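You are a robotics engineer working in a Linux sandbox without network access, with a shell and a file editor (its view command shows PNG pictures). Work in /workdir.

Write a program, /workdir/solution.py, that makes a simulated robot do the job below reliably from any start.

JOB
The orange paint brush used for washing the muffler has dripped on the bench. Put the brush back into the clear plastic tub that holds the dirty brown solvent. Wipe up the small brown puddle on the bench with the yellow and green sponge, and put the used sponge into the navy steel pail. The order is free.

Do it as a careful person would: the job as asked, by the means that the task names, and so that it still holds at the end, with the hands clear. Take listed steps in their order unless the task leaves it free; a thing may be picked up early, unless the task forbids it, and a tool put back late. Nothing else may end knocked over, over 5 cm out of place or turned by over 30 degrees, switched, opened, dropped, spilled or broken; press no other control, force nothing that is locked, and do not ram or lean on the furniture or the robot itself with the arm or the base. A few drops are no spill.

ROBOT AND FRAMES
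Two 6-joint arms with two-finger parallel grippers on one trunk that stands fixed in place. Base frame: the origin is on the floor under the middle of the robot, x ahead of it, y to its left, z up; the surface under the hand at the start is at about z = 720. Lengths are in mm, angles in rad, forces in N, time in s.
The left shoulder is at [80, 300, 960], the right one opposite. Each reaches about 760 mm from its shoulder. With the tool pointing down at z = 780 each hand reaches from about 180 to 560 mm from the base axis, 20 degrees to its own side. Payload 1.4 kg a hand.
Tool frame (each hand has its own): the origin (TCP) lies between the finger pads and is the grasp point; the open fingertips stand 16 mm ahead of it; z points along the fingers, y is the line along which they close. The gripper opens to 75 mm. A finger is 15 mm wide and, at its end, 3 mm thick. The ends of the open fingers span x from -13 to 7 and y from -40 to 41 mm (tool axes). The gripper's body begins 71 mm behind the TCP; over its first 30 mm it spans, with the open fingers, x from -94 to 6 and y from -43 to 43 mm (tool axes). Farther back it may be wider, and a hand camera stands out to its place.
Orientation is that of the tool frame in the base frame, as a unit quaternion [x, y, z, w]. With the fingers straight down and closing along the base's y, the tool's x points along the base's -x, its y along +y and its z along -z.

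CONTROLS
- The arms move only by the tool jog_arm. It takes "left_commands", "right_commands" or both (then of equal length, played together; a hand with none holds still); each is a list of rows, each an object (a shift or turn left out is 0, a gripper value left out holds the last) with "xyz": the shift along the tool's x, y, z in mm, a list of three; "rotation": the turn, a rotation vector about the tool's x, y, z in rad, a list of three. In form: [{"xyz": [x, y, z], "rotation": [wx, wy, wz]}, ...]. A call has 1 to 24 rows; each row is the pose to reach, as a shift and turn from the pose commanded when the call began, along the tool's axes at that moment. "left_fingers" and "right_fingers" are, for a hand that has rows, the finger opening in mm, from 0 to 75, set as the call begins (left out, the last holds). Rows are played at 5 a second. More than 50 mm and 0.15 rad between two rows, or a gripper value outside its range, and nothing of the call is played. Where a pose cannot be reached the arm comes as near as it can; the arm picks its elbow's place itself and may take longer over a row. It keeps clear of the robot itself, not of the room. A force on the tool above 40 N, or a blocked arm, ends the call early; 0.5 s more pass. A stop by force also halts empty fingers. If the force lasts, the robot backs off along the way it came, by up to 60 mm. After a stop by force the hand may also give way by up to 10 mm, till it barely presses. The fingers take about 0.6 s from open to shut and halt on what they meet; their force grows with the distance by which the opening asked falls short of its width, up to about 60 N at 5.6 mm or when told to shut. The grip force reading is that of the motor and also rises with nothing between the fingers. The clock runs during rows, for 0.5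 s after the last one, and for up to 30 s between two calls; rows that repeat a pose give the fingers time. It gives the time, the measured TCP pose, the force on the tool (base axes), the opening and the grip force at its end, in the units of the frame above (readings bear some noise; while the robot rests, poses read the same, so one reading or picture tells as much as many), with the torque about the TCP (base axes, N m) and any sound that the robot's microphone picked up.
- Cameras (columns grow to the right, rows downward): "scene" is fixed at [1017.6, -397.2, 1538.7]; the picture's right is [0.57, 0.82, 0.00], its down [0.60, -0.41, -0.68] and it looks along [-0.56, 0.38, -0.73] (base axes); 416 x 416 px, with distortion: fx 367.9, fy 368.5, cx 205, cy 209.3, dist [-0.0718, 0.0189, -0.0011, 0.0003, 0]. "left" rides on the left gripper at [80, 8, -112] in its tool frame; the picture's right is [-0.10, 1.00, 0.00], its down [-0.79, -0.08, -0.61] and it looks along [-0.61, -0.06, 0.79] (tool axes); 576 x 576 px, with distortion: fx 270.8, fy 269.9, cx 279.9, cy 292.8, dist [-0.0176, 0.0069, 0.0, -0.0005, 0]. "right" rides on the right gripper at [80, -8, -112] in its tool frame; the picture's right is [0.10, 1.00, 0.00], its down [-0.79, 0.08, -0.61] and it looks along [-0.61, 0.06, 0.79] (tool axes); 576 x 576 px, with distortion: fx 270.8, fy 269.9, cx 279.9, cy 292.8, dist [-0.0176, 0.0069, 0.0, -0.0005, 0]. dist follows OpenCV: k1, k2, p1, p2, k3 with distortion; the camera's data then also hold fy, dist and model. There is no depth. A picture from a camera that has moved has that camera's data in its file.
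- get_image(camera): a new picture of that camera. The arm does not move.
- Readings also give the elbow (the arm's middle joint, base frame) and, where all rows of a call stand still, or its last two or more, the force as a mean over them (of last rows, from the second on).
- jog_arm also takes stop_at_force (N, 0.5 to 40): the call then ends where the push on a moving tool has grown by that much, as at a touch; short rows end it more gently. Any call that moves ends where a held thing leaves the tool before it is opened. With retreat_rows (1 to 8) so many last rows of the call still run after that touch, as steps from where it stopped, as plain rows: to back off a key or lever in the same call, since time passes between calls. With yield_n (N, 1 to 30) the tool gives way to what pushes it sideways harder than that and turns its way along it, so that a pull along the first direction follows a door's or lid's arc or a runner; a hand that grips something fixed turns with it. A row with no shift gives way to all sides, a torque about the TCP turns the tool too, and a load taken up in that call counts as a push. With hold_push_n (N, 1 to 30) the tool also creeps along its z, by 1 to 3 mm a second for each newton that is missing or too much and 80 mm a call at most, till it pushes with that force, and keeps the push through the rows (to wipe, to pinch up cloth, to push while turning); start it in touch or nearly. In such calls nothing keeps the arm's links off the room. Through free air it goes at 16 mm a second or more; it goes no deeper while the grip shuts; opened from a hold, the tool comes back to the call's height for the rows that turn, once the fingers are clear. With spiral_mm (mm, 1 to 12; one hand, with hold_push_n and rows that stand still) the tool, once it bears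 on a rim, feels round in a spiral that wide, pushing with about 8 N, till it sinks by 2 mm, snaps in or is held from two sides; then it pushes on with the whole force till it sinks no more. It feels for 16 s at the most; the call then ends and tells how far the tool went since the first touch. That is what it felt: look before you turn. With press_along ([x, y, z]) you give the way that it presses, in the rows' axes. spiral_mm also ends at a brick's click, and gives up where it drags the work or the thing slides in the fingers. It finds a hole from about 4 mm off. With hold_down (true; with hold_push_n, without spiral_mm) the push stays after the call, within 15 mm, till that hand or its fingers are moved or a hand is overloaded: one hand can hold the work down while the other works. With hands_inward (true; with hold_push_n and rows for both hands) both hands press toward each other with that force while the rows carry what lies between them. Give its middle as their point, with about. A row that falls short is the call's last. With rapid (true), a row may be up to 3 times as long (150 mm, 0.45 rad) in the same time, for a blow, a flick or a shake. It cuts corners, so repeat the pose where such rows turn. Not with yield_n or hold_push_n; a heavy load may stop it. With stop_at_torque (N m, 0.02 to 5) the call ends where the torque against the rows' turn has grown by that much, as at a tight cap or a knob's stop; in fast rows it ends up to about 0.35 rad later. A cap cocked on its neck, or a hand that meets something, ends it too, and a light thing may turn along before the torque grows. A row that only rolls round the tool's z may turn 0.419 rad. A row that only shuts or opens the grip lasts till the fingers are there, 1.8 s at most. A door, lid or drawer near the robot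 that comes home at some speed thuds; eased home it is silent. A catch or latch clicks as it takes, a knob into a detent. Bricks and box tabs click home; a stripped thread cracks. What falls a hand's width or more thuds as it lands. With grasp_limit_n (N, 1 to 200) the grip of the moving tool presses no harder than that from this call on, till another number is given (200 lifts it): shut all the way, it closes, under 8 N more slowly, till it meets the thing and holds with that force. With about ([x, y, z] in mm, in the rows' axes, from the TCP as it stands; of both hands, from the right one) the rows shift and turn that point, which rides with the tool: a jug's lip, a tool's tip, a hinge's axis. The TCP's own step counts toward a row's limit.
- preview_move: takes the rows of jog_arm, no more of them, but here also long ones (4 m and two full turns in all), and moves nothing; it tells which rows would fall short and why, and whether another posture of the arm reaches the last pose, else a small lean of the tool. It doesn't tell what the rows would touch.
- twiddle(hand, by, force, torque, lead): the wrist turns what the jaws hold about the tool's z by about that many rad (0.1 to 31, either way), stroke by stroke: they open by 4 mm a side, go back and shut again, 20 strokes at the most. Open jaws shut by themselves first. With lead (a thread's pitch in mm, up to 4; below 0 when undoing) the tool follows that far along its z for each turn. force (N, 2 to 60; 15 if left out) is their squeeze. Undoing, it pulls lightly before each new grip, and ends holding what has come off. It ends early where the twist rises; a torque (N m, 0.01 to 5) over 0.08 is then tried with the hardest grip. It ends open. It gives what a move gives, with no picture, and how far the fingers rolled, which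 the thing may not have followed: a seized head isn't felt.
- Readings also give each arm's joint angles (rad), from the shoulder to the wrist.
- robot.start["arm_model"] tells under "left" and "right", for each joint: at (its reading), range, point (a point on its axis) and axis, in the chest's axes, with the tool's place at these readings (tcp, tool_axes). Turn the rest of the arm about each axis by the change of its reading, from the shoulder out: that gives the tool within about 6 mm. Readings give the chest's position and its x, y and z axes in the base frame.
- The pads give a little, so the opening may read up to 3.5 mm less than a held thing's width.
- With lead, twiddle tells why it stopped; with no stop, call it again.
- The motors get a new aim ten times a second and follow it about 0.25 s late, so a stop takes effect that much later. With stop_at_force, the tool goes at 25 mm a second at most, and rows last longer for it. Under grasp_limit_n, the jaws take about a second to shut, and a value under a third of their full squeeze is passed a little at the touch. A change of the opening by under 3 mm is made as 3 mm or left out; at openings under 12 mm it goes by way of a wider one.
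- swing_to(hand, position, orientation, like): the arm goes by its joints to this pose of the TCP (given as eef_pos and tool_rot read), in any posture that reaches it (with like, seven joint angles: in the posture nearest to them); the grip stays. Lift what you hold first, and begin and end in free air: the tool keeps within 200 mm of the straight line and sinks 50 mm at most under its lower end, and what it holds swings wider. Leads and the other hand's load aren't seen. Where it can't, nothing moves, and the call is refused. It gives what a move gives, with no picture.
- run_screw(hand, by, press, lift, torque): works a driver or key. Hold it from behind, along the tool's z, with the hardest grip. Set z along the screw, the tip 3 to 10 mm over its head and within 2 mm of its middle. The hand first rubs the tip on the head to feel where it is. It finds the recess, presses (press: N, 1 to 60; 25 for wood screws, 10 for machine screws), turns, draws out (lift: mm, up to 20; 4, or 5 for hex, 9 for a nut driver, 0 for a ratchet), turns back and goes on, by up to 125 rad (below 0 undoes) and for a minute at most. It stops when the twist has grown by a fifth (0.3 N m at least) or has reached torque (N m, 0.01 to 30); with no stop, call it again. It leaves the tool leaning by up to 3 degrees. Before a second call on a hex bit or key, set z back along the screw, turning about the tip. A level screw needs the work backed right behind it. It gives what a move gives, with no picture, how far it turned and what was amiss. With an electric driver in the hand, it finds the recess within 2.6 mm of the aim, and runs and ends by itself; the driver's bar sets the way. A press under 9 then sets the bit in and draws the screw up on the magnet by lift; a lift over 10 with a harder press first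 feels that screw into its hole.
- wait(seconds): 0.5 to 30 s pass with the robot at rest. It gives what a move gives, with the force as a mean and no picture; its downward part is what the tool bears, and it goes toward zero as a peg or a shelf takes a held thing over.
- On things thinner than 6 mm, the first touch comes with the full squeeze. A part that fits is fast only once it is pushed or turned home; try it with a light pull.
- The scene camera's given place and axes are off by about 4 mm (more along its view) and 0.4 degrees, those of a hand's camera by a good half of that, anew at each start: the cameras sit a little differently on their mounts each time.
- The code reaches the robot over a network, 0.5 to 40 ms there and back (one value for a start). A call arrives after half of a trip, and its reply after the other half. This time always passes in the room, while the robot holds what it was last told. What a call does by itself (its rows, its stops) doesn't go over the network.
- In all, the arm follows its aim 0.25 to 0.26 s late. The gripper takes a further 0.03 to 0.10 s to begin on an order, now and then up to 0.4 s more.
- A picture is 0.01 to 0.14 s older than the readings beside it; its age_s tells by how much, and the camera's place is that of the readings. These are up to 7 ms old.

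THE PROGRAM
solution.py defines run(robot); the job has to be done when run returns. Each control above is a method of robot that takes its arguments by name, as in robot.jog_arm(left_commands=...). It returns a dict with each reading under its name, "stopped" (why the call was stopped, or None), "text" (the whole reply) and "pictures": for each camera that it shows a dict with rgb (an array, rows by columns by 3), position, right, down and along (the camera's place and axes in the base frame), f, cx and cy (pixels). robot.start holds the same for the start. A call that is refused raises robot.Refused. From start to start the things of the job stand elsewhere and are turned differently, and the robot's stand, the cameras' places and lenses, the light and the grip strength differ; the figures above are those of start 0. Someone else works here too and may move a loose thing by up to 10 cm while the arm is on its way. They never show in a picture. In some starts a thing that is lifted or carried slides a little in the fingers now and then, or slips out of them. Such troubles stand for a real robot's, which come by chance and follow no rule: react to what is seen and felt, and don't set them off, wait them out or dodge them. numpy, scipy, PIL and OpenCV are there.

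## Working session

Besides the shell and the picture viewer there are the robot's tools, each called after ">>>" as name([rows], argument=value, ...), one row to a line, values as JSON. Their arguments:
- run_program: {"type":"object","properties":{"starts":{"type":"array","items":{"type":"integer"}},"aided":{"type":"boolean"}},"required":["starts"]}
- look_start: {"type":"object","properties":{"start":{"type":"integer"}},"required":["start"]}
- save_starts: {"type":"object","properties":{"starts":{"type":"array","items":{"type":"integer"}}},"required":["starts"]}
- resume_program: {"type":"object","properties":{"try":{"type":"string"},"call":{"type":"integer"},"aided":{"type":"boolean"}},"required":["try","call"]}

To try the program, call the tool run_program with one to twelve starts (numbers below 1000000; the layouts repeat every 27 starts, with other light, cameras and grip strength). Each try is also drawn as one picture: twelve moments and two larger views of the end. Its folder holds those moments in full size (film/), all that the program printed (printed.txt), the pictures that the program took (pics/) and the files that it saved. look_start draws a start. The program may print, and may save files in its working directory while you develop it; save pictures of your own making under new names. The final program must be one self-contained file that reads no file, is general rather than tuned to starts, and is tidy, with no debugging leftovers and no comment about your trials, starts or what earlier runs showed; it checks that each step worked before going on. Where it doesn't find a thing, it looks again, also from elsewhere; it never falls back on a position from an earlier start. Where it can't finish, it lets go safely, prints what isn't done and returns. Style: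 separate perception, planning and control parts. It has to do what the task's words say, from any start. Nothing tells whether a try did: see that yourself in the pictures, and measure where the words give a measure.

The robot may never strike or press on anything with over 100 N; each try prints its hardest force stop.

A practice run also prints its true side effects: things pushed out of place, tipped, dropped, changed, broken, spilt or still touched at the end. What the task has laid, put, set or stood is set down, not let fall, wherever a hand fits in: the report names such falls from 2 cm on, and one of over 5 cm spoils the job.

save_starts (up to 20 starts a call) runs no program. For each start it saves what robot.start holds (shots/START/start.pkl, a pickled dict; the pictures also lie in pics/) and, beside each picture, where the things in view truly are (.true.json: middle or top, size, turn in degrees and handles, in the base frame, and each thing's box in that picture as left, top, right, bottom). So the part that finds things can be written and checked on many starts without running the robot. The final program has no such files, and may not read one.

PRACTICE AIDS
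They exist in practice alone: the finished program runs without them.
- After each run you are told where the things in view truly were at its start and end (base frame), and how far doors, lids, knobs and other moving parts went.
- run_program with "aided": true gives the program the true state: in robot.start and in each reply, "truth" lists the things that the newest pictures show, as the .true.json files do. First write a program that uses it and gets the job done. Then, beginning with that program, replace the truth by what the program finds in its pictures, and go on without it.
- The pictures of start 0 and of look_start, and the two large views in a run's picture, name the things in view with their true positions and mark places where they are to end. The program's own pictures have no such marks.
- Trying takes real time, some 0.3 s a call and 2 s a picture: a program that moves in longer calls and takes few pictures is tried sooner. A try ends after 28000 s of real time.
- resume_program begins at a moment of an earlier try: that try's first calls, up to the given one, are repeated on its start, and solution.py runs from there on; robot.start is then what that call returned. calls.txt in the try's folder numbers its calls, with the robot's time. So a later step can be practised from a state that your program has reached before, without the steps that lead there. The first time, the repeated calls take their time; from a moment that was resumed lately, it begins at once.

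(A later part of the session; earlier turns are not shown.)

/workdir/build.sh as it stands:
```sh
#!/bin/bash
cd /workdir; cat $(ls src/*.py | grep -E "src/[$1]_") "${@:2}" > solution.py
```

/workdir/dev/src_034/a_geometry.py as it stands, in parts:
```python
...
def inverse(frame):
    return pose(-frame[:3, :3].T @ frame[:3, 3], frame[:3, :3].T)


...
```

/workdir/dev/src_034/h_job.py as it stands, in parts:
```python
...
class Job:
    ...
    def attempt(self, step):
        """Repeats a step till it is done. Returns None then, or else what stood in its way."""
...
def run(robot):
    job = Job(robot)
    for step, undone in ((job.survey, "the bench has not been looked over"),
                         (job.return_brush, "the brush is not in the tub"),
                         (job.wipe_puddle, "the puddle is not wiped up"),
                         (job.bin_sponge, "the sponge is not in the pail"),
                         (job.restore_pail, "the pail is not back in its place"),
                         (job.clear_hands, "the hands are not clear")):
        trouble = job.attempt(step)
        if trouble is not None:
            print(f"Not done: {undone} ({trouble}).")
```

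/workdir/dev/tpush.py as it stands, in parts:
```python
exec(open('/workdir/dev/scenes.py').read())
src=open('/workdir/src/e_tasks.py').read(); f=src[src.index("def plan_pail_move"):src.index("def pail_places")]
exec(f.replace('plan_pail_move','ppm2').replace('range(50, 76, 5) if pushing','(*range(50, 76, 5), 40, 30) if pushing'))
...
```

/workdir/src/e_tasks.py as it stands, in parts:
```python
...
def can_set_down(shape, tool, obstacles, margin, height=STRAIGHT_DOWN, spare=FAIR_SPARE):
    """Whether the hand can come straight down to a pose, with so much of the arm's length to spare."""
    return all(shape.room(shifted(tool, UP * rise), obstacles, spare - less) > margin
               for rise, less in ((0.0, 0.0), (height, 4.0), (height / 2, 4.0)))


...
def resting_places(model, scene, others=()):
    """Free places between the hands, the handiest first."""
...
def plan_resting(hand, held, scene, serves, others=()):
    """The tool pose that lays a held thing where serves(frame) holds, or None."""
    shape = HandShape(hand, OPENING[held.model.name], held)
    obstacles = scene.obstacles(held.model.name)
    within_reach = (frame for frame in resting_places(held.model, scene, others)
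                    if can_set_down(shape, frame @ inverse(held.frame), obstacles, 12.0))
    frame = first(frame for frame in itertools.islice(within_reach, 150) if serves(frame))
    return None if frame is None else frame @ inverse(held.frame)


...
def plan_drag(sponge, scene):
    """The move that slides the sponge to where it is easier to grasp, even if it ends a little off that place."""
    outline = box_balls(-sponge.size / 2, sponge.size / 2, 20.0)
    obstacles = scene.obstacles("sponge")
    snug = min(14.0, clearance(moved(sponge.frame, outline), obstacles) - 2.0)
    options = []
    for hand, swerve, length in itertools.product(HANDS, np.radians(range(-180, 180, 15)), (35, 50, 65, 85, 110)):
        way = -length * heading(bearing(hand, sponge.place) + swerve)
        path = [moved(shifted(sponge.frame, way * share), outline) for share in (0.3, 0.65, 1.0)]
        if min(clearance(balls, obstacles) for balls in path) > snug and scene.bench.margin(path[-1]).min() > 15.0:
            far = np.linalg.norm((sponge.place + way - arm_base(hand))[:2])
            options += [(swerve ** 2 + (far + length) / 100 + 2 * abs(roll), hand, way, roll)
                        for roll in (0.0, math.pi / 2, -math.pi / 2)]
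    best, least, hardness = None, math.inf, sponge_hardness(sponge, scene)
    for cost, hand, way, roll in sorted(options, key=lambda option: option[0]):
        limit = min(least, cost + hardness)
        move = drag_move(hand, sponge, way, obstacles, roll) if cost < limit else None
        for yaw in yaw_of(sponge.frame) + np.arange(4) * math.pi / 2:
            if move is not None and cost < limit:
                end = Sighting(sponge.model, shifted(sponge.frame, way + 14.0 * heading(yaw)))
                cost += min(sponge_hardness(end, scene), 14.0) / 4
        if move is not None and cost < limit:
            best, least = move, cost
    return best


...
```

```bash
cd /workdir && cat src/d_shapes.py; cat dev/fk.sh; cat dev/sum.sh; cat dev/dbg.py
```

```text
# ======================================================================================
# Planning: the shapes of the hand and of the things, and routes clear of them
# ======================================================================================

SAG = 10.0


def box_balls(low, high, spacing=15.0):
    """Points all over a box, as balls (x, y, z, radius) without radius."""
    counts = np.ceil((np.array(high) - low) / spacing).astype(int) + 1
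    points = np.array(list(itertools.product(*map(np.linspace, low, high, counts))))
    return np.c_[points, np.zeros(len(points))]


def rod_balls(start, end, radius, count):
    shares = np.linspace(0, 1, count)[:, None]
    return np.append(start, radius) * (1 - shares) + np.append(end, radius) * shares


def moved(frame, balls):
    return np.column_stack([apply(frame, balls[:, :3]), balls[:, 3]])


@functools.lru_cache(maxsize=None)
def finger_balls(opening):
    edges = []
    for side in (1, -1):
        corners = finger_corners(side, opening)
        tips, roots = (np.vstack([end, (end[:2] + end[2:]) / 2]) for end in (corners[:4], corners[4:]))
        edges += [rod_balls(tip, root, 0.0, 9) for tip, root in zip(tips, roots)]
    return np.vstack(edges)


@functools.lru_cache(maxsize=None)
def palm_balls(hand):
    """The gripper's body with its camera on a stalk."""
    return np.vstack([box_balls((-94, -46, -101), (6, 46, -66), 20.0),
                      rod_balls((-44, 0, -100), (-44, 0, -190), 31.0, 6),
                      rod_balls((-10, 0, -114), (70, 8 * SIDE[hand], -114), 7.0, 10),
                      [(82, 8 * SIDE[hand], -114, 17.0)]])


class HandShape:
    """A hand's fingers, its body and what it holds, as balls in the tool's axes."""

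    def __init__(self, hand, opening, held=None):
        self.hand, self.fingers, self.body = hand, finger_balls(round(opening)), palm_balls(hand)
        self.load = np.zeros((0, 4))
        if held is not None:
            self.load = moved(held.frame, box_balls(-held.size / 2, held.size / 2, 20.0))

    def limbs(self, joints):
        """The balls of the hand's body and of the arm, in the base frame."""
        places, tool = arm_chain(self.hand, joints)
        return np.vstack([moved(tool, self.body), rod_balls(places[1], places[2], 40.0, 8),
                          rod_balls(places[2], places[3], 38.0, 3), np.append(places[4], 42.0)])

    def tips(self, tool):
        return moved(tool, np.vstack([self.fingers, self.load]))

    def whole(self, joints):
        return np.vstack([self.limbs(joints), self.tips(tool_pose(self.hand, joints))])

    def room(self, tool, obstacles, spare=7.0):
        """The clearance at a pose, where fingers and load may touch the bench; negative if it is out of reach."""
        joints = reach(self.hand, tool, spare=spare)
        if joints is None:
            return -math.inf
        return min(clearance(self.limbs(joints), obstacles + [Floor()]) - 4.0, clearance(self.tips(tool), obstacles))


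def rectangle_distance(offsets, halves):
    """The signed distance of points from a box about the origin, in any number of dimensions."""
    beyond = np.abs(offsets) - halves
    return np.linalg.norm(np.maximum(beyond, 0), axis=1) + np.minimum(beyond.max(axis=1), 0)


class Obstacle:
    """Something with a signed distance; berth is the clearance that routes like to keep from it."""

    berth = 25.0


class Floor(Obstacle):
    """The bench top."""

    berth = 40.0

    @staticmethod
    def distance(points):
        return points[:, 2] - BENCH


class Block(Obstacle):
    def __init__(self, middle, size):
        self.into, self.halves = inverse(middle), np.array(size) / 2

    def distance(self, points):
        return rectangle_distance(apply(self.into, points), self.halves)


class Drum(Obstacle):
    """The pail taken as solid, or with hollow, its wall alone."""

    berth = 35.0

    def __init__(self, frame, hollow=False):
        self.middle = frame[:2, 3]
        self.radius, self.half = (PAIL_RADIUS - 1.0, RIM_BEAD) if hollow else (0.0, PAIL_RADIUS + 2.0)

    def beside(self, points):
        return np.abs(np.linalg.norm(points[:, :2] - self.middle, axis=1) - self.radius) - self.half

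    def distance(self, points):
        beside, above = self.beside(points), points[:, 2] - BENCH - PAIL_HEIGHT
        return np.hypot(np.maximum(beside, 0), np.maximum(above, 0)) + np.minimum(np.maximum(beside, above), 0)

    def headroom(self, balls, margin):
        """How far balls can sink straight down before one comes within the margin of the rim."""
        depth = (balls[:, 3] + margin) ** 2 - np.maximum(self.beside(balls), 0) ** 2
        over = depth > 0
        return float(np.min(balls[over, 2] - BENCH - PAIL_HEIGHT - np.sqrt(depth[over]), initial=math.inf))


class Basin(Obstacle):
    """The tub's sloping wall."""

    def __init__(self, frame):
        self.into = inverse(frame)

    def distance(self, points):
        local = apply(self.into, points)
        inset = 3.0 + 6.0 * np.clip(1 - local[:, 2] / TUB_SIZE[2], 0, 1)
        across = rectangle_distance(local[:, :2], TUB_SIZE[:2] / 2) + inset
        return rectangle_distance(np.column_stack([across, local[:, 2]]), (3.0, TUB_SIZE[2]))


class Cluster(Obstacle):
    """Balls, such as those of the other arm."""

    def __init__(self, balls):
        self.balls = balls[balls[:, 3] > 10.0] + (0, 0, 0, 25.0)

    def distance(self, points):
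        return (np.linalg.norm(points[:, None] - self.balls[:, :3], axis=2) - self.balls[:, 3]).min(axis=1)


CHEST = Block(pose((0.0, 0.0, 870.0)), (220.0, 800.0, 100.0))


def clearances(balls, obstacles):
    return np.array([np.min(thing.distance(balls[:, :3]) - balls[:, 3], initial=math.inf) for thing in obstacles])


def clearance(balls, obstacles):
    return float(np.min(clearances(balls, obstacles), initial=math.inf))


def joint_steps(start, goal, step=0.05):
    return np.linspace(start, goal, int(np.max(np.abs(goal - start) / (1, 1, 1, 1.5, 1.5, 3)) / step) + 2)


def plan_route(shape, start, goal, obstacles):
    """Joint waypoints from start to goal that keep the arm clear, or None."""
    def room(joints):
        return clearances(shape.whole(joints) - (0.0, 0.0, SAG, 0.0), obstacles)

    def free(chain, needed):
        steps = [joints for a, b in zip(chain, chain[1:]) for joints in joint_steps(a, b)[1:]]
        return all(np.all(room(joints) >= needed) for joints in steps[::-1])

    def raised(joints, lift, fold):
        return np.clip(joints + (0, -lift, fold, 0, 0, 0), JOINT_LOW + 0.1, JOINT_HIGH - 0.1)

    ends = np.minimum(room(start), room(goal))
    for share in (1.0, 0.5):
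        needed = np.minimum(share * np.array([thing.berth for thing in obstacles]), ends - 4.0)
        if free([start, goal], needed):
            return [goal]
        for lift, fold in itertools.product((0.1, 0.2, 0.32, 0.45, 0.65, 0.9), (0.0, 0.25, -0.25, 0.5)):
            first, middle, last = (raised(joints, lift, fold) for joints in (start, (start + goal) / 2, goal))
            for stops in ([middle], [first], [last], [first, last]):
                if free([start] + stops + [goal], needed):
                    return stops + [goal]
    return None


def split_route(shape, start, route, pail):
    """The route in stages: short ones where the hand draws near to the pail below its rim."""
    chain = [start] + route
    stages, gone, last = [[]], 0.0, shape.whole(start)
    for joints in (joints for a, b in zip(chain, chain[1:]) for joints in joint_steps(a, b, 0.03)[1:]):
        balls = shape.whole(joints)
        gone += float(np.linalg.norm(balls - last, axis=1).max())
        last = balls
        low = balls[balls[:, 2] - balls[:, 3] < BENCH + PAIL_HEIGHT + 10.0]
        if pail is not None and gone > 60.0 and np.any(Drum(pail.frame).beside(low) - low[:, 3] < 100.0):
            stages.append([])
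            gone = 0.0
        stages[-1].append(joints)
    return [stage for stage in stages if stage]


#!/bin/bash
# fk.sh FIRST LAST OUT : each seed with a time limit, two at a time
cd /workdir; seq $1 $2 | OMP_NUM_THREADS=1 xargs -P2 -I{} sh -c 'timeout 100 python3 dev/fake.py {} {} || echo {} TIMEOUT' > $3 2>&1
for d in /workdir/runs/$1*/; do echo "== $d"; grep -E '^>>|EXC|^  =|plan ' $d/log.txt | grep -vE '^>> (return_brush|wipe_puddle|bin_sponge|restore_pail)|<< (return_brush|wipe_puddle|bin_sponge|restore_pail)' | sed 's/array//g; s/, {.name.*//; s/  */ /g; s/[()'"'"']//g; s/ [0-9.]*s$//' | tr '\n' ';' | cut -c1-${2:-2500}; echo; done


import pickle,traceback,time as _time
np.set_printoptions(precision=1,suppress=True,linewidth=250)
def say(*a):
    with open('log.txt','a') as f: print(*a,file=f)
_T={'t':0,'pics':0,'calls':0,'truth':{}}
def _conv(t):
    n=t['name']
    for k in ('sponge','brush','tub','pail'):
        if k in n: return k
_play=Arm.play
def play(A,poses,**o):
    t0=_time.time()
    try: _play(A,poses,**o)
    finally:
        r=A.reading;h=A.hand; _T['t']=r.get('time',0)
        who=[f.name for f in traceback.extract_stack()[-5:-1]]
        say('   ',h[0],'t%.1f'%r.get('time',0),'>'.join(who),'n%d'%len(poses),'R%.1f'%(_time.time()-t0),'pos',A.pose[:3,3],'err',A.pose[:3,3]-A.aim[:3,3],'F',r[h+'_wrist_force'],'w',r[h+'_width'],'g',r[h+'_grip_force'],(r['stopped'] or '')[:150],[l for l in r['text'].split('\n') if not l.startswith(('time:','left_','right_','chest','stopped','truth')) and 'joints allow' not in l] or '')
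Arm.play=play
class _Robot:
    def __init__(s,r): s.r=r
    def __getattr__(s,k): return getattr(s.r,k)
    def get_image(s,camera):
        t0=_time.time(); r=s.r.get_image(camera=camera); _T['pics']+=1; _T['gi']=_time.time()-t0
        _T['truth']={_conv(t):t for t in r.get('truth',[]) if _conv(t)}
        return r
def _d(s): return '%s y%.0f a%.2f s%.2f e%.1f'%(s.place,np.degrees(yaw_of(s.frame)),s.agree,s.seen,s.error)
_look=Lookout.look
def look(L,camera):
    t0=_time.time(); v=_look(L,camera); T=_T['truth']; A=L.arms.get(camera)
    say('  LOOK',_T['pics'],camera,'R%.1f/%.1f'%(_T['gi'],_time.time()-t0),' | '.join(n+' '+_d(s)+(' d%s'%(s.place[:2]-T[n]['centre'][:2]) if n in T else '') for n,s in v.found.items()))
    if A is not None and A.held is not None:
        n=A.held.model.name; f=A.held.frame
        say('      held',n,f[:3,3],'pitch %.1f'%np.degrees(np.arcsin(f[2,0])),'load',A.load.place,'truth',{k:x for k,x in T.get(n,{}).items() if k in('centre','yaw','tilt','size')})
    v.truth=T
    return v
Lookout.look=look
def _trace(C,names):
    for n in names:
        def w(f,n=n):
            def g(*a,**k):
                say('>>',n,*[x for x in a[1:] if isinstance(x,str)],'t%.0f'%_T['t'])
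                try: r=f(*a,**k)
                except Exception as e:
                    say('<<',n,'EXC',type(e).__name__,e)
                    if C is Job: _T.setdefault('sb',[]).append(str(e)[:70])
                    raise
                if C is Job: say('<<',n,r)
                return r
            return g
        setattr(C,n,w(getattr(C,n)))
_trace(Job,['survey','return_brush','wipe_puddle','bin_sponge','restore_pail','clear_hands'])
_trace(Worker,['take','lay','drag_sponge','wipe','lean_brush','move_pail','lower_sponge'])
def _res(name,fmt):
    f=globals()[name]
    def g(*a,**k):
        r=f(*a,**k); say('  =',name,fmt(r,*a)); return r
    globals()[name]=g
_res('find_anyhow',lambda r,*a:r and (_d(r),'pitch %.0f'%np.degrees(np.arcsin(r.frame[2,0])),_T['truth'].get(a[0])))
_res('puddle_remains',lambda r,*a:None if r is None else len(r))
_res('find_puddle',lambda r,*a:None if r is None else (len(r),r.mean(0),np.ptp(r,axis=0)))
_res('sponge_in_pail',lambda r,*a:r)
_wp=WipingPlan.__init__
def _wi(P,*a):
    _wp(P,*a)
    if traceback.extract_stack()[-2].name=="wipe_puddle": say("  = wiping",len(a[3]),"share %.2f"%P.share,[round(np.linalg.norm((m.tool-m.path[0])[:3,3])) for m in P.strokes])
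WipingPlan.__init__=_wi
_ci=Worker.close_in
def close_in(W,name,plan):
    def p():
        t=_time.time(); m=plan(); say('  plan',name,m and (m.hand,m.tool[:3,3],'lean %.0f'%np.degrees(np.arccos(min(1,-m.tool[2,2]))),'cost %.1f'%m.cost),'%.1fs'%(_time.time()-t)); return m
    r=_ci(W,name,p); say('  = drift',W.lookout.drift(r[0].hand)[:2]); return r
Worker.close_in=close_in
_run=run
def run(robot):
    t=_time.time(); J=[]; _init=Job.__init__
    def init(s,r): J.append(s); _init(s,r)
    Job.__init__=init
    try: _run(_Robot(robot))
    finally:
        print('t%.0f real%.0f pics%d'%(_T['t'],_time.time()-t,_T['pics']),sorted({x:_T.get('sb',[]).count(x) for x in _T.get('sb',[])}.items()) or '')
        V=J[0].lookout.views
        pickle.dump([dict(camera=v.camera,pose=v.pose,given=v.given,lens=v.lens,distortion=v.distortion,focal=v.focal,joints=v.joints,open=np.packbits(v.open),truth=getattr(v,'truth',{}),found={n:s.frame for n,s in v.found.items()}) for v in V],open('views.pkl','wb'))
```

```bash
cd /workdir && python3 - <<'E'
import re
p='src/e_tasks.py'; s=open(p).read()
old='''    within_reach = (frame for frame in resting_places(held.model, scene, others)
                    if can_set_down(shape, frame @ inverse(held.frame), obstacles, 12.0))
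'''
new='''    places = resting_places(held.model, scene, others)
    within_reach = (frame for margin in (12.0, 5.0) for frame in places
                    if can_set_down(shape, frame @ inverse(held.frame), obstacles, margin))
'''
assert old in s; open(p,'w').write(s.replace(old,new))
p='src/h_job.py'; s=open(p).read()
old='''            print(f"Not done: {undone} ({trouble}).")
'''
new='''            print(f"Not done: {undone} ({trouble}).")
            job.attempt(job.clear_hands)
'''
assert old in s; open(p,'w').write(s.replace(old,new))
E
cat dev/fake.py | head -150
```

```text
# offline stand-in world for the job logic: python3 dev/fake.py FIRST LAST [-v]
import sys,os; sys.path.insert(0,'/workdir/dev')
_a=sys.argv[:]; exec(open('/workdir/dev/scenes.py').read()); exec(load('fgh'))
VERB='-v' in _a
class W: pass
def log(*a):
    W.log.append(' '.join(map(str,a)))
    if VERB: print(*a,flush=True)
class Robot:
    class Refused(Exception): pass
    def __init__(s):
        s.start={}
        for h in HANDS: s.start.update({h+'_eef_pos':[397.4,300*SIDE[h],884.5],h+'_tool_rot':[0,1,0,0],h+'_width':75.})
def gap(n,frame):
    m=MODELS[n][0]; S=Scene(); S.things={k:t for k,t in W.things.items() if k!=n}
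    if n=='pail': b=np.c_[Pail.RING*PAIL_RADIUS+UP*15,np.zeros(60)]
    else: b=box_balls(-m.size/2*(1,1,0),m.size/2*(1,1,0)+(0,0,1),15)
    b=moved(frame,b); return clearance(b,S.obstacles()[1:]),W.bench.margin(b).min(),np.min(np.linalg.norm(b[:,None,:2]-W.puddle0[::20],axis=2))
def disturb(n):
    t=W.things[n]
    for _ in range(200):
        f=shifted(t.frame,heading(W.rng.uniform(0,7))*W.rng.uniform(50,100))@pose(axes=turn('z',W.rng.normal(0,.05))); g=gap(n,f)
        if g[0]>15 and g[1]>5 and g[2]>10 and f[0,3]<max(t.place[0]+15,{'pail':780,'sponge':690,'tub':560,'brush':560}[n]):
            log('MOVED',n,t.place[:2],f[:2,3]); W.things[n]=Sighting(t.model,f); W.home[n]=f[:3,3]; return
def play(A,poses,**o):
    for i,t in enumerate(poses):
        j,b=solve_joints(A.hand,t); W.spare=min(W.spare,-b)
        if b>0 or np.any(j<JOINT_LOW) or np.any(j>JOINT_HIGH):
            who=[f.name for f in traceback.extract_stack()[-6:-1]]; W.limits.add(who[-3]+'>'+who[-2]+' %.0f'%max(b,np.degrees(max((JOINT_LOW-j).max(),(j-JOINT_HIGH).max()))))
    A.command=poses[-1]; r=dict(A.reading); r[A.hand+'_eef_pos']=poses[-1][:3,3]; r[A.hand+'_tool_rot']=Rotation.from_matrix(poses[-1][:3,:3]).as_quat()
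    w=o.get(A.hand+'_fingers')
    if w is not None:
        if w==0 and A.held is not None: w=A.width
        elif w==0:
            for n,x in (('sponge',35.),('brush',15.)):
                if n in W.things and np.linalg.norm(W.things[n].place-poses[-1][:3,3])<60: w=x
        r[A.hand+'_width']=w
    A.reading=r; W.calls+=1
import traceback
Arm.play=play
class FakeView:
    def __init__(s,c): s.camera=c; s.found={}
class FakeLookout:
    def __init__(s,scene,arms): s.scene,s.arms,s.views=scene,arms,[]
    def look(s,c):
        v=FakeView(c); W.pics+=1
        if W.pending and W.pending[0]==W.doing and W.rng.random()<.6: disturb(W.pending[0]); W.pending=None
        for n,t in W.things.items():
            if n not in s.scene.away and t.on_bench:
                f=Sighting(t.model,t.frame@twist(np.r_[W.rng.normal(0,1,2),0,0,0,W.rng.normal(0,.01)]),error=2.)
                if s.scene.note(f): v.found[n]=f
        return v
    def sights(s,n,h): return n in s.look(h).found
    def drift(s,h): return np.r_[W.rng.normal(0,2.5,2),0]
    def review(s): pass
def winit(s,robot):
    s.calibration=Calibration({}); s.arms={h:Arm(robot,h,s.calibration) for h in HANDS}; s.scene=Scene(); s.lookout=FakeLookout(s.scene,s.arms); s.lookout.look('scene')
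Worker.__init__=winit
BenchOutline.__init__=lambda s,c:setattr(s,'sides',W.bench.sides)
find_puddle=lambda *a:W.puddle0
puddle_remains=lambda *a:W.puddle if len(W.puddle)>12 else W.puddle[:0]
find_anyhow=lambda n,v,st=():W.things.get(n)
sponge_in_pail=lambda v,p:W.binned
def wrapm(name,after=None):
    f=getattr(Worker,name)
    def g(s,*a):
        log('>>',name,*[x for x in a if isinstance(x,str)]); W.skill=name; W.count[name]=W.count.get(name,0)+1
        try: r=f(s,*a)
        except Setback as e: log('   Setback',e); W.sb.append(str(e)); raise
        if after: after(s,r,*a)
        return r
    setattr(Worker,name,g)
def after_take(s,arm,name,plan):
    W.things.pop(name); f=arm.held.frame; lean=np.degrees(np.arcsin(f[2,0]))
    tilt=np.radians(W.rng.uniform(-1,5) if name=='brush' and lean>3 else W.rng.normal(0,1.5))
    arm.held=Sighting(arm.held.model,twist(np.r_[W.rng.normal(0,2.5),0,W.rng.normal(0,1.5),0,tilt,0])@f)
    log('   held',arm.hand,arm.held.frame[:3,3],'%.0f'%lean,'spare %.0f'%-solve_joints(arm.hand,arm.aim)[1])
def after_wipe(s,r,arm,plan): W.puddle=plan.left; log('   share %.2f'%plan.share,len(plan.left))
def after_lean(s,r,arm): W.things['brush']=s.scene.things['brush']
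def after_lower(s,r,arm): W.binned=True
wrapm('take',after_take); wrapm('wipe',after_wipe); wrapm('lean_brush',after_lean); wrapm('lower_sponge',after_lower)
for n in ('lay','drag_sponge','move_pail'): wrapm(n)
_ci=Worker.close_in
def ci(s,name,plan):
    W.doing=name
    try:
        r=_ci(s,name,plan); log('   at',name,r[0].hand,s.scene.things[name].place[:2],'cost %.1f'%r[1].cost)
        if W.skill=='lower_sponge': W.fall=r[1].cost
        return r
    finally: W.doing=None
Worker.close_in=ci
_ex=Worker.expect
def ex(s,t):
    _ex(s,t); n=t.model.name; sd,sa={'lay':(3,.03),'drag_sponge':(8,.1),'move_pail':(6,.02)}.get(W.skill,(3,.03))
    for _ in range(30):
        f=s.scene.things[n].frame@twist(np.r_[W.rng.normal(0,sd,2),0,0,0,W.rng.normal(0,sa)])
        if gap(n,f)[0]>0: break
    W.things[n]=Sighting(t.model,f); log('   now',n,f[:2,3],'%.0f'%np.degrees(yaw_of(f)))
Worker.expect=ex
_print=print
GAP,PGAP=34,20
for seed in range(int(_a[1]),int(_a[2])+1):
    S=scene_of(108+seed%27); W.rng=np.random.default_rng(seed); W.log=[]; W.bench=S.bench; W.puddle=W.puddle0=S.puddle
    off=np.r_[W.rng.normal(0,5,2),0]; W.puddle=W.puddle0=S.puddle+off[:2]
    W.things={n:Sighting(t.model,shifted(t.frame,off)) for n,t in S.things.items()}; W.home={'pail':W.things['pail'].place}
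    if seed>=1000:
        o=S.puddle.mean(0)-(482,34); R=W.rng
        box={'pail':(575,740,-205,-95),'tub':(385,545,175,270),'sponge':(540,660,0,220),'brush':(340,540,-320,-50)}
        while True:
            W.things={}; good=True
            for n,b in box.items():
                f=flat_pose(R.uniform(*b[:2])+o[0],R.uniform(*b[2:])+o[1],R.uniform(0,2*np.pi),MODELS[n][0].rest); g=gap(n,f)
                if g[0]<GAP or n=='brush' and g[1]<-10 or g[2]<PGAP or n=='sponge' and np.linalg.norm((f[:3,3]-arm_base('left'))[:2])>690: good=False; break
                W.things[n]=Sighting(MODELS[n][0],f)
            if good: break
        W.home={'pail':W.things['pail'].place}
        W.desc=' '.join('%s%s%.0f'%(n[0],t.place[:2],np.degrees(yaw_of(t.frame))) for n,t in W.things.items())
    if '-g' in _a: print(seed,[(n,np.round(gap(n,t.frame)).tolist()) for n,t in W.things.items()]); continue
    W.calls=W.pics=0; W.binned=False; W.doing=W.skill=None; W.count={}; W.sb=[]; W.spare=99; W.limits=set(); W.fall=-1
    kind=[None,'sponge','tub','pail','brush'][seed//27%5] if seed<1000 else [None,'pail','brush'][seed//27%3]; W.pending=kind and [kind]; t0=time.time(); out=[]
    print=lambda *a,**k:(out.append(a[0]) if a and str(a[0]).startswith('Not done') else _print(*a,**k))
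    try: run(Robot())
    except Exception: out.append('CRASH '+traceback.format_exc()[-400:])
    print=_print
    mv=[l for l in W.log if l.startswith('MOVED')]
    print(seed,'L%d'%(seed%27),'FAIL' if out else 'ok',' '.join('%s%d'%(k[:4],v) for k,v in W.count.items()),'fall %.0f'%W.fall,'pail off %.0f'%np.linalg.norm(W.things['pail'].place-W.home['pail']),'%.0fs'%(time.time()-t0),*mv,sorted(set(W.sb)) or '',W.limits or '',*out,W.desc if out and seed>=1000 else '',flush=True)
```

```bash
cd /workdir && for s in 1111 1087 1002; do OMP_NUM_THREADS=1 timeout 150 python3 dev/fake.py $s $s & done; wait; ./build.sh a-h dev/dbg.py && sed -i 's/for roll in (0.0, math.pi \/ 2, -math.pi \/ 2)\]/for roll in (math.pi \/ 2, -math.pi \/ 2)]/' solution.py && grep -n "for roll in (math.pi" solution.py
```

```text
1087 L7 FAIL take4 lay2 lean1 wipe1 move17 lowe2 fall 8 pail off 0 6s MOVED pail [ 546. -212.] [ 592. -296.] ['the pail has moved', 'there is no way to work on the pail']  Not done: the pail is not back in its place (there is no way to work on the pail). p[ 611. -183.]-47 t[395. 201.]-55 s[544.  90.]159 b[ 358. -108.]67
1111 L4 ok take5 lay3 lean1 drag1 wipe2 move2 lowe1 fall 8 pail off 8 15s MOVED brush [ 506. -191.] [ 551. -130.]   
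1002 L3 ok take4 lay2 lean1 drag1 wipe1 move3 lowe1 fall 7 pail off 2 33s MOVED pail [ 748. -158.] [ 700. -182.] ['the pail has moved']  
1345:                        for roll in (math.pi / 2, -math.pi / 2)]
```

>>> run_program(starts=[16204,16223,16214,16221], aided=true)

```text
start 16204: the program ran to its end; ended at 386 s after 212 calls; force stops 0; side effects: none; picture: runs/035_start16204/film.png
truly, at the start (base frame, mm): orange paint brush middle [463.0, -213.0, 726.0], turned 127.0 degrees; clear plastic tub middle [511.0, 185.0, 749.0], turned 110.0 degrees; sponge middle [685.0, 56.0, 736.0]; navy steel pail middle [785.0, -157.0, 795.0], turned 175.0 degrees; chrome heat shield middle [775.0, 235.0, 728.0], turned -76.0 degrees
truly, at the end (base frame, mm): orange paint brush middle [487.0, 175.0, 762.0], turned 18.0 degrees; clear plastic tub middle [511.0, 185.0, 749.0], turned 110.0 degrees; sponge middle [754.0, -169.0, 740.0]; navy steel pail middle [776.0, -160.0, 795.0], turned 179.0 degrees
t386 real1185 pics58

start 16223: the program ran to its end; ended at 2059 s after 915 calls; force stops 0; side effects: none; picture: runs/035_start16223/film.png
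truly, at the start (base frame, mm): orange paint brush middle [471.0, -197.0, 726.0], turned 57.0 degrees; clear plastic tub middle [482.0, 211.0, 749.0], turned -65.0 degrees; sponge middle [679.0, 8.0, 736.0]; navy steel pail middle [766.0, -256.0, 795.0], turned -80.0 degrees; chrome heat shield middle [775.0, 185.0, 728.0], turned -76.0 degrees
truly, at the end (base frame, mm): orange paint brush middle [528.0, 76.0, 734.0], turned -56.0 degrees; clear plastic tub middle [482.0, 211.0, 749.0], turned -65.0 degrees; sponge middle [736.0, -261.0, 740.0]; navy steel pail middle [753.0, -259.0, 795.0], turned -75.0 degrees
Not done: the brush is not in the tub (the fingers have missed the brush).
t2059 real4639 pics403 [('the fingers have missed the brush', 14), ('the left arm stopped: stopped in row 6 (left hand): the held thing lef', 1), ('the right arm stopped: its fingers are empty', 1), ('the right arm stopped: stopped in row 1 (right hand): the held thing l', 3), ('the right arm stopped: stopped in row 6 (right hand): the held thing l', 3)]

start 16214: the program ran to its end; ended at 326 s after 204 calls; force stops 0; side effects: none; picture: runs/035_start16214/film.png
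truly, at the start (base frame, mm): orange paint brush middle [411.0, -120.0, 726.0], turned 163.0 degrees; clear plastic tub middle [535.0, 270.0, 749.0], turned -99.0 degrees; sponge middle [635.0, 114.0, 736.0]; navy steel pail middle [661.0, -108.0, 795.0], turned 76.0 degrees; chrome heat shield middle [725.0, 285.0, 728.0], turned -76.0 degrees; exhaust paint lid middle [725.0, 155.0, 722.0], turned -90.0 degrees
truly, at the end (base frame, mm): orange paint brush middle [515.0, 274.0, 760.0], turned -9.0 degrees; clear plastic tub middle [535.0, 270.0, 749.0], turned -99.0 degrees; sponge middle [685.0, -55.0, 740.0]; navy steel pail middle [684.0, -31.0, 795.0], turned 80.0 degrees
t326 real1012 pics61 [('the pail has moved', 1)]

start 16221: the program ran to its end; ended at 369 s after 214 calls; force stops 0; side effects: none; picture: runs/035_start16221/film.png
truly, at the start (base frame, mm): orange paint brush middle [489.0, -264.0, 726.0], turned -137.0 degrees; clear plastic tub middle [514.0, 218.0, 749.0], turned 71.0 degrees; sponge middle [625.0, 4.0, 736.0]; navy steel pail middle [716.0, -202.0, 795.0], turned -129.0 degrees; chrome heat shield middle [725.0, 185.0, 728.0], turned -76.0 degrees; exhaust paint lid middle [725.0, 55.0, 722.0], turned -90.0 degrees
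truly, at the end (base frame, mm): orange paint brush middle [489.0, 226.0, 762.0], turned -20.0 degrees; clear plastic tub middle [514.0, 218.0, 749.0], turned 71.0 degrees; sponge middle [693.0, -201.0, 740.0]; navy steel pail middle [715.0, -199.0, 795.0], turned -138.0 degrees
t369 real1242 pics57
```

```bash
cd /workdir; grep -nE '^>>|EXC|^  =|plan |held' runs/035_start16223/log.txt | cut -c1-260 | head -150
```

```text
1:>> survey t0
16:  = find_puddle (1587, array([529. , -15.9]), array([86., 96.]))
18:>> return_brush t24
19:>> take brush t24
20:  plan brush ('right', array([ 464. , -210.8,  737. ]), 'lean 0', 'cost 0.0') 0.0s
26:  plan brush ('right', array([ 455. , -266.6,  737. ]), 'lean 0', 'cost 0.0') 0.0s
29:  plan brush ('right', array([ 449.8, -296.8,  737. ]), 'lean 0', 'cost 0.0') 0.0s
32:  = drift [ 0.1 -0.7]
38:      held brush [-18.3  -0.    7.5] pitch 0.1 load [ 450.9 -282.6  763.7] truth {'centre': [452.0, -286.0, 763.0], 'size': [187.0, 28.0, 12.0], 'yaw': 57.0, 'tilt': 1}
39:>> lay t42
42:      held brush [-18.3  -0.    7.5] pitch 0.1 load [461.5 -32.8 760.9] truth {'centre': [464.0, -36.0, 759.0], 'size': [187.0, 28.0, 12.0], 'yaw': -75.0, 'tilt': 0}
50:>> return_brush t58
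51:>> take brush t58
52:  plan brush ('left', array([457.6, -12.5, 736.2]), 'lean 10', 'cost 1.0') 0.0s
59:  = drift [-0.9 -1. ]
65:      held brush [-16.4   0.   13.3] pitch 10.7 load [453.5 -27.4 755.8] truth {'centre': [455.0, -27.0, 755.0], 'size': [187.0, 28.0, 12.0], 'yaw': -73.0, 'tilt': 2}
66:>> lean_brush t77
67:  plan tub ('left', array([446.5, 195.3, 778.3]), 'lean 10', 'cost 0.0') 0.0s
68:    l t79.4 close_in>close_in>travel>swing n23 R7.1 pos [461.9  47.5 827.7] err [0. 0. 0.] F [-0.7, 0.7, 0.4] w 0.0 g 18.6 stopped in row 6 (left hand): the held thing left the tool; the commanded pose is now the measured one 
69:<< lean_brush EXC Setback the left arm stopped: stopped in row 6 (left hand): the held thing left the tool; the commanded pose is now the measured one
70:<< return_brush EXC Setback the left arm stopped: stopped in row 6 (left hand): the held thing left the tool; the commanded pose is now the measured one
73:>> return_brush t82
81:  = find_anyhow None
84:  = find_anyhow None
87:  = find_anyhow None
90:>> take brush t101
91:  plan brush ('left', array([476.1,  65.9, 736.2]), 'lean 10', 'cost 1.0') 0.0s
105:  = find_anyhow None
108:  = find_anyhow None
111:  = find_anyhow None
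120:  = drift [-0.7  0.6]
126:<< take EXC Setback the fingers have missed the brush
127:<< return_brush EXC Setback the fingers have missed the brush
128:>> return_brush t144
136:  = find_anyhow None
139:  = find_anyhow None
142:  = find_anyhow None
145:>> take brush t166
146:  plan brush ('left', array([475.2,  66.1, 736.2]), 'lean 10', 'cost 1.0') 0.0s
160:  = find_anyhow None
163:  = find_anyhow None
166:  = find_anyhow None
175:  = drift [-0.9  0.9]
181:<< take EXC Setback the fingers have missed the brush
182:<< return_brush EXC Setback the fingers have missed the brush
183:>> return_brush t212
191:  = find_anyhow None
194:  = find_anyhow None
197:  = find_anyhow None
200:>> take brush t234
201:  plan brush ('left', array([476.2,  66.2, 736.2]), 'lean 10', 'cost 1.0') 0.0s
215:  = find_anyhow None
218:  = find_anyhow None
221:  = find_anyhow None
230:  = drift [-0.4  1.1]
236:<< take EXC Setback the fingers have missed the brush
237:<< return_brush EXC Setback the fingers have missed the brush
238:>> return_brush t284
246:  = find_anyhow None
249:  = find_anyhow None
252:  = find_anyhow None
255:>> take brush t310
256:  plan brush ('left', array([479.4,  67.7, 736.2]), 'lean 10', 'cost 1.0') 0.1s
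270:  = find_anyhow None
273:  = find_anyhow None
276:  = find_anyhow None
285:  = drift [-0.2  0.6]
291:<< take EXC Setback the fingers have missed the brush
292:<< return_brush EXC Setback the fingers have missed the brush
293:>> return_brush t365
301:  = find_anyhow None
304:  = find_anyhow None
307:  = find_anyhow None
310:>> take brush t391
311:  plan brush ('left', array([481.7,  68.8, 736.2]), 'lean 10', 'cost 1.0') 0.1s
325:  = find_anyhow None
328:  = find_anyhow None
331:  = find_anyhow None
340:  = drift [-0.3  0.3]
346:<< take EXC Setback the fingers have missed the brush
347:<< return_brush EXC Setback the fingers have missed the brush
348:>> return_brush t448
356:  = find_anyhow None
359:  = find_anyhow None
362:  = find_anyhow None
365:>> take brush t476
366:  plan brush ('left', array([484.5,  69.4, 736.2]), 'lean 10', 'cost 1.0') 0.0s
380:  = find_anyhow None
383:  = find_anyhow None
386:  = find_anyhow None
395:  = drift [-0.3  0.3]
401:<< take EXC Setback the fingers have missed the brush
402:<< return_brush EXC Setback the fingers have missed the brush
403:>> return_brush t538
411:  = find_anyhow None
414:  = find_anyhow None
417:>> take brush t563
418:  plan brush ('left', array([483.8,  76.1, 736.2]), 'lean 10', 'cost 1.0') 0.0s
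432:  = find_anyhow None
435:  = find_anyhow None
444:  = drift [-0.6  1. ]
450:<< take EXC Setback the fingers have missed the brush
451:<< return_brush EXC Setback the fingers have missed the brush
452:>> return_brush t626
460:  = find_anyhow None
463:  = find_anyhow None
466:>> take brush t652
467:  plan brush ('left', array([486.1,  77.3, 736.2]), 'lean 10', 'cost 1.0') 0.0s
481:  = find_anyhow None
484:  = find_anyhow None
487:  = find_anyhow None
490:  plan brush ('left', array([489.7,  71.1, 736.2]), 'lean 10', 'cost 1.0') 0.0s
497:  = drift [-0.3  0.8]
503:<< take EXC Setback the fingers have missed the brush
504:<< return_brush EXC Setback the fingers have missed the brush
505:>> return_brush t722
513:  = find_anyhow None
516:  = find_anyhow None
519:>> take brush t749
520:  plan brush ('left', array([488.8,  78.7, 736.2]), 'lean 10', 'cost 1.0') 0.0s
534:  = find_anyhow None
537:  = find_anyhow None
546:  = drift [-0.4  0.2]
552:<< take EXC Setback the fingers have missed the brush
553:<< return_brush EXC Setback the fingers have missed the brush
554:>> return_brush t817
562:  = find_anyhow None
565:  = find_anyhow None
568:>> take brush t844
569:  plan brush ('left', array([492.2,  80.7, 736.2]), 'lean 10', 'cost 1.0') 0.0s
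583:  = find_anyhow None
586:  = find_anyhow None
595:  = drift [-0.3  0.3]
601:<< take EXC Setback the fingers have missed the brush
602:<< return_brush EXC Setback the fingers have missed the brush
603:>> return_brush t913
611:  = find_anyhow None
614:  = find_anyhow None
617:>> take brush t940
618:  plan brush ('left', array([496.3,  82.8, 736.2]), 'lean 10', 'cost 1.0') 0.0s
632:  = find_anyhow None
635:  = find_anyhow None
644:  = drift [-0.1  0.8]
650:<< take EXC Setback the fingers have missed the brush
651:<< return_brush EXC Setback the fingers have missed the brush
652:>> return_brush t1008
660:  = find_anyhow None
663:  = find_anyhow None
666:>> take brush t1039
667:  plan brush ('left', array([501.3,  84.7, 736.2]), 'lean 10', 'cost 1.0') 0.0s
```

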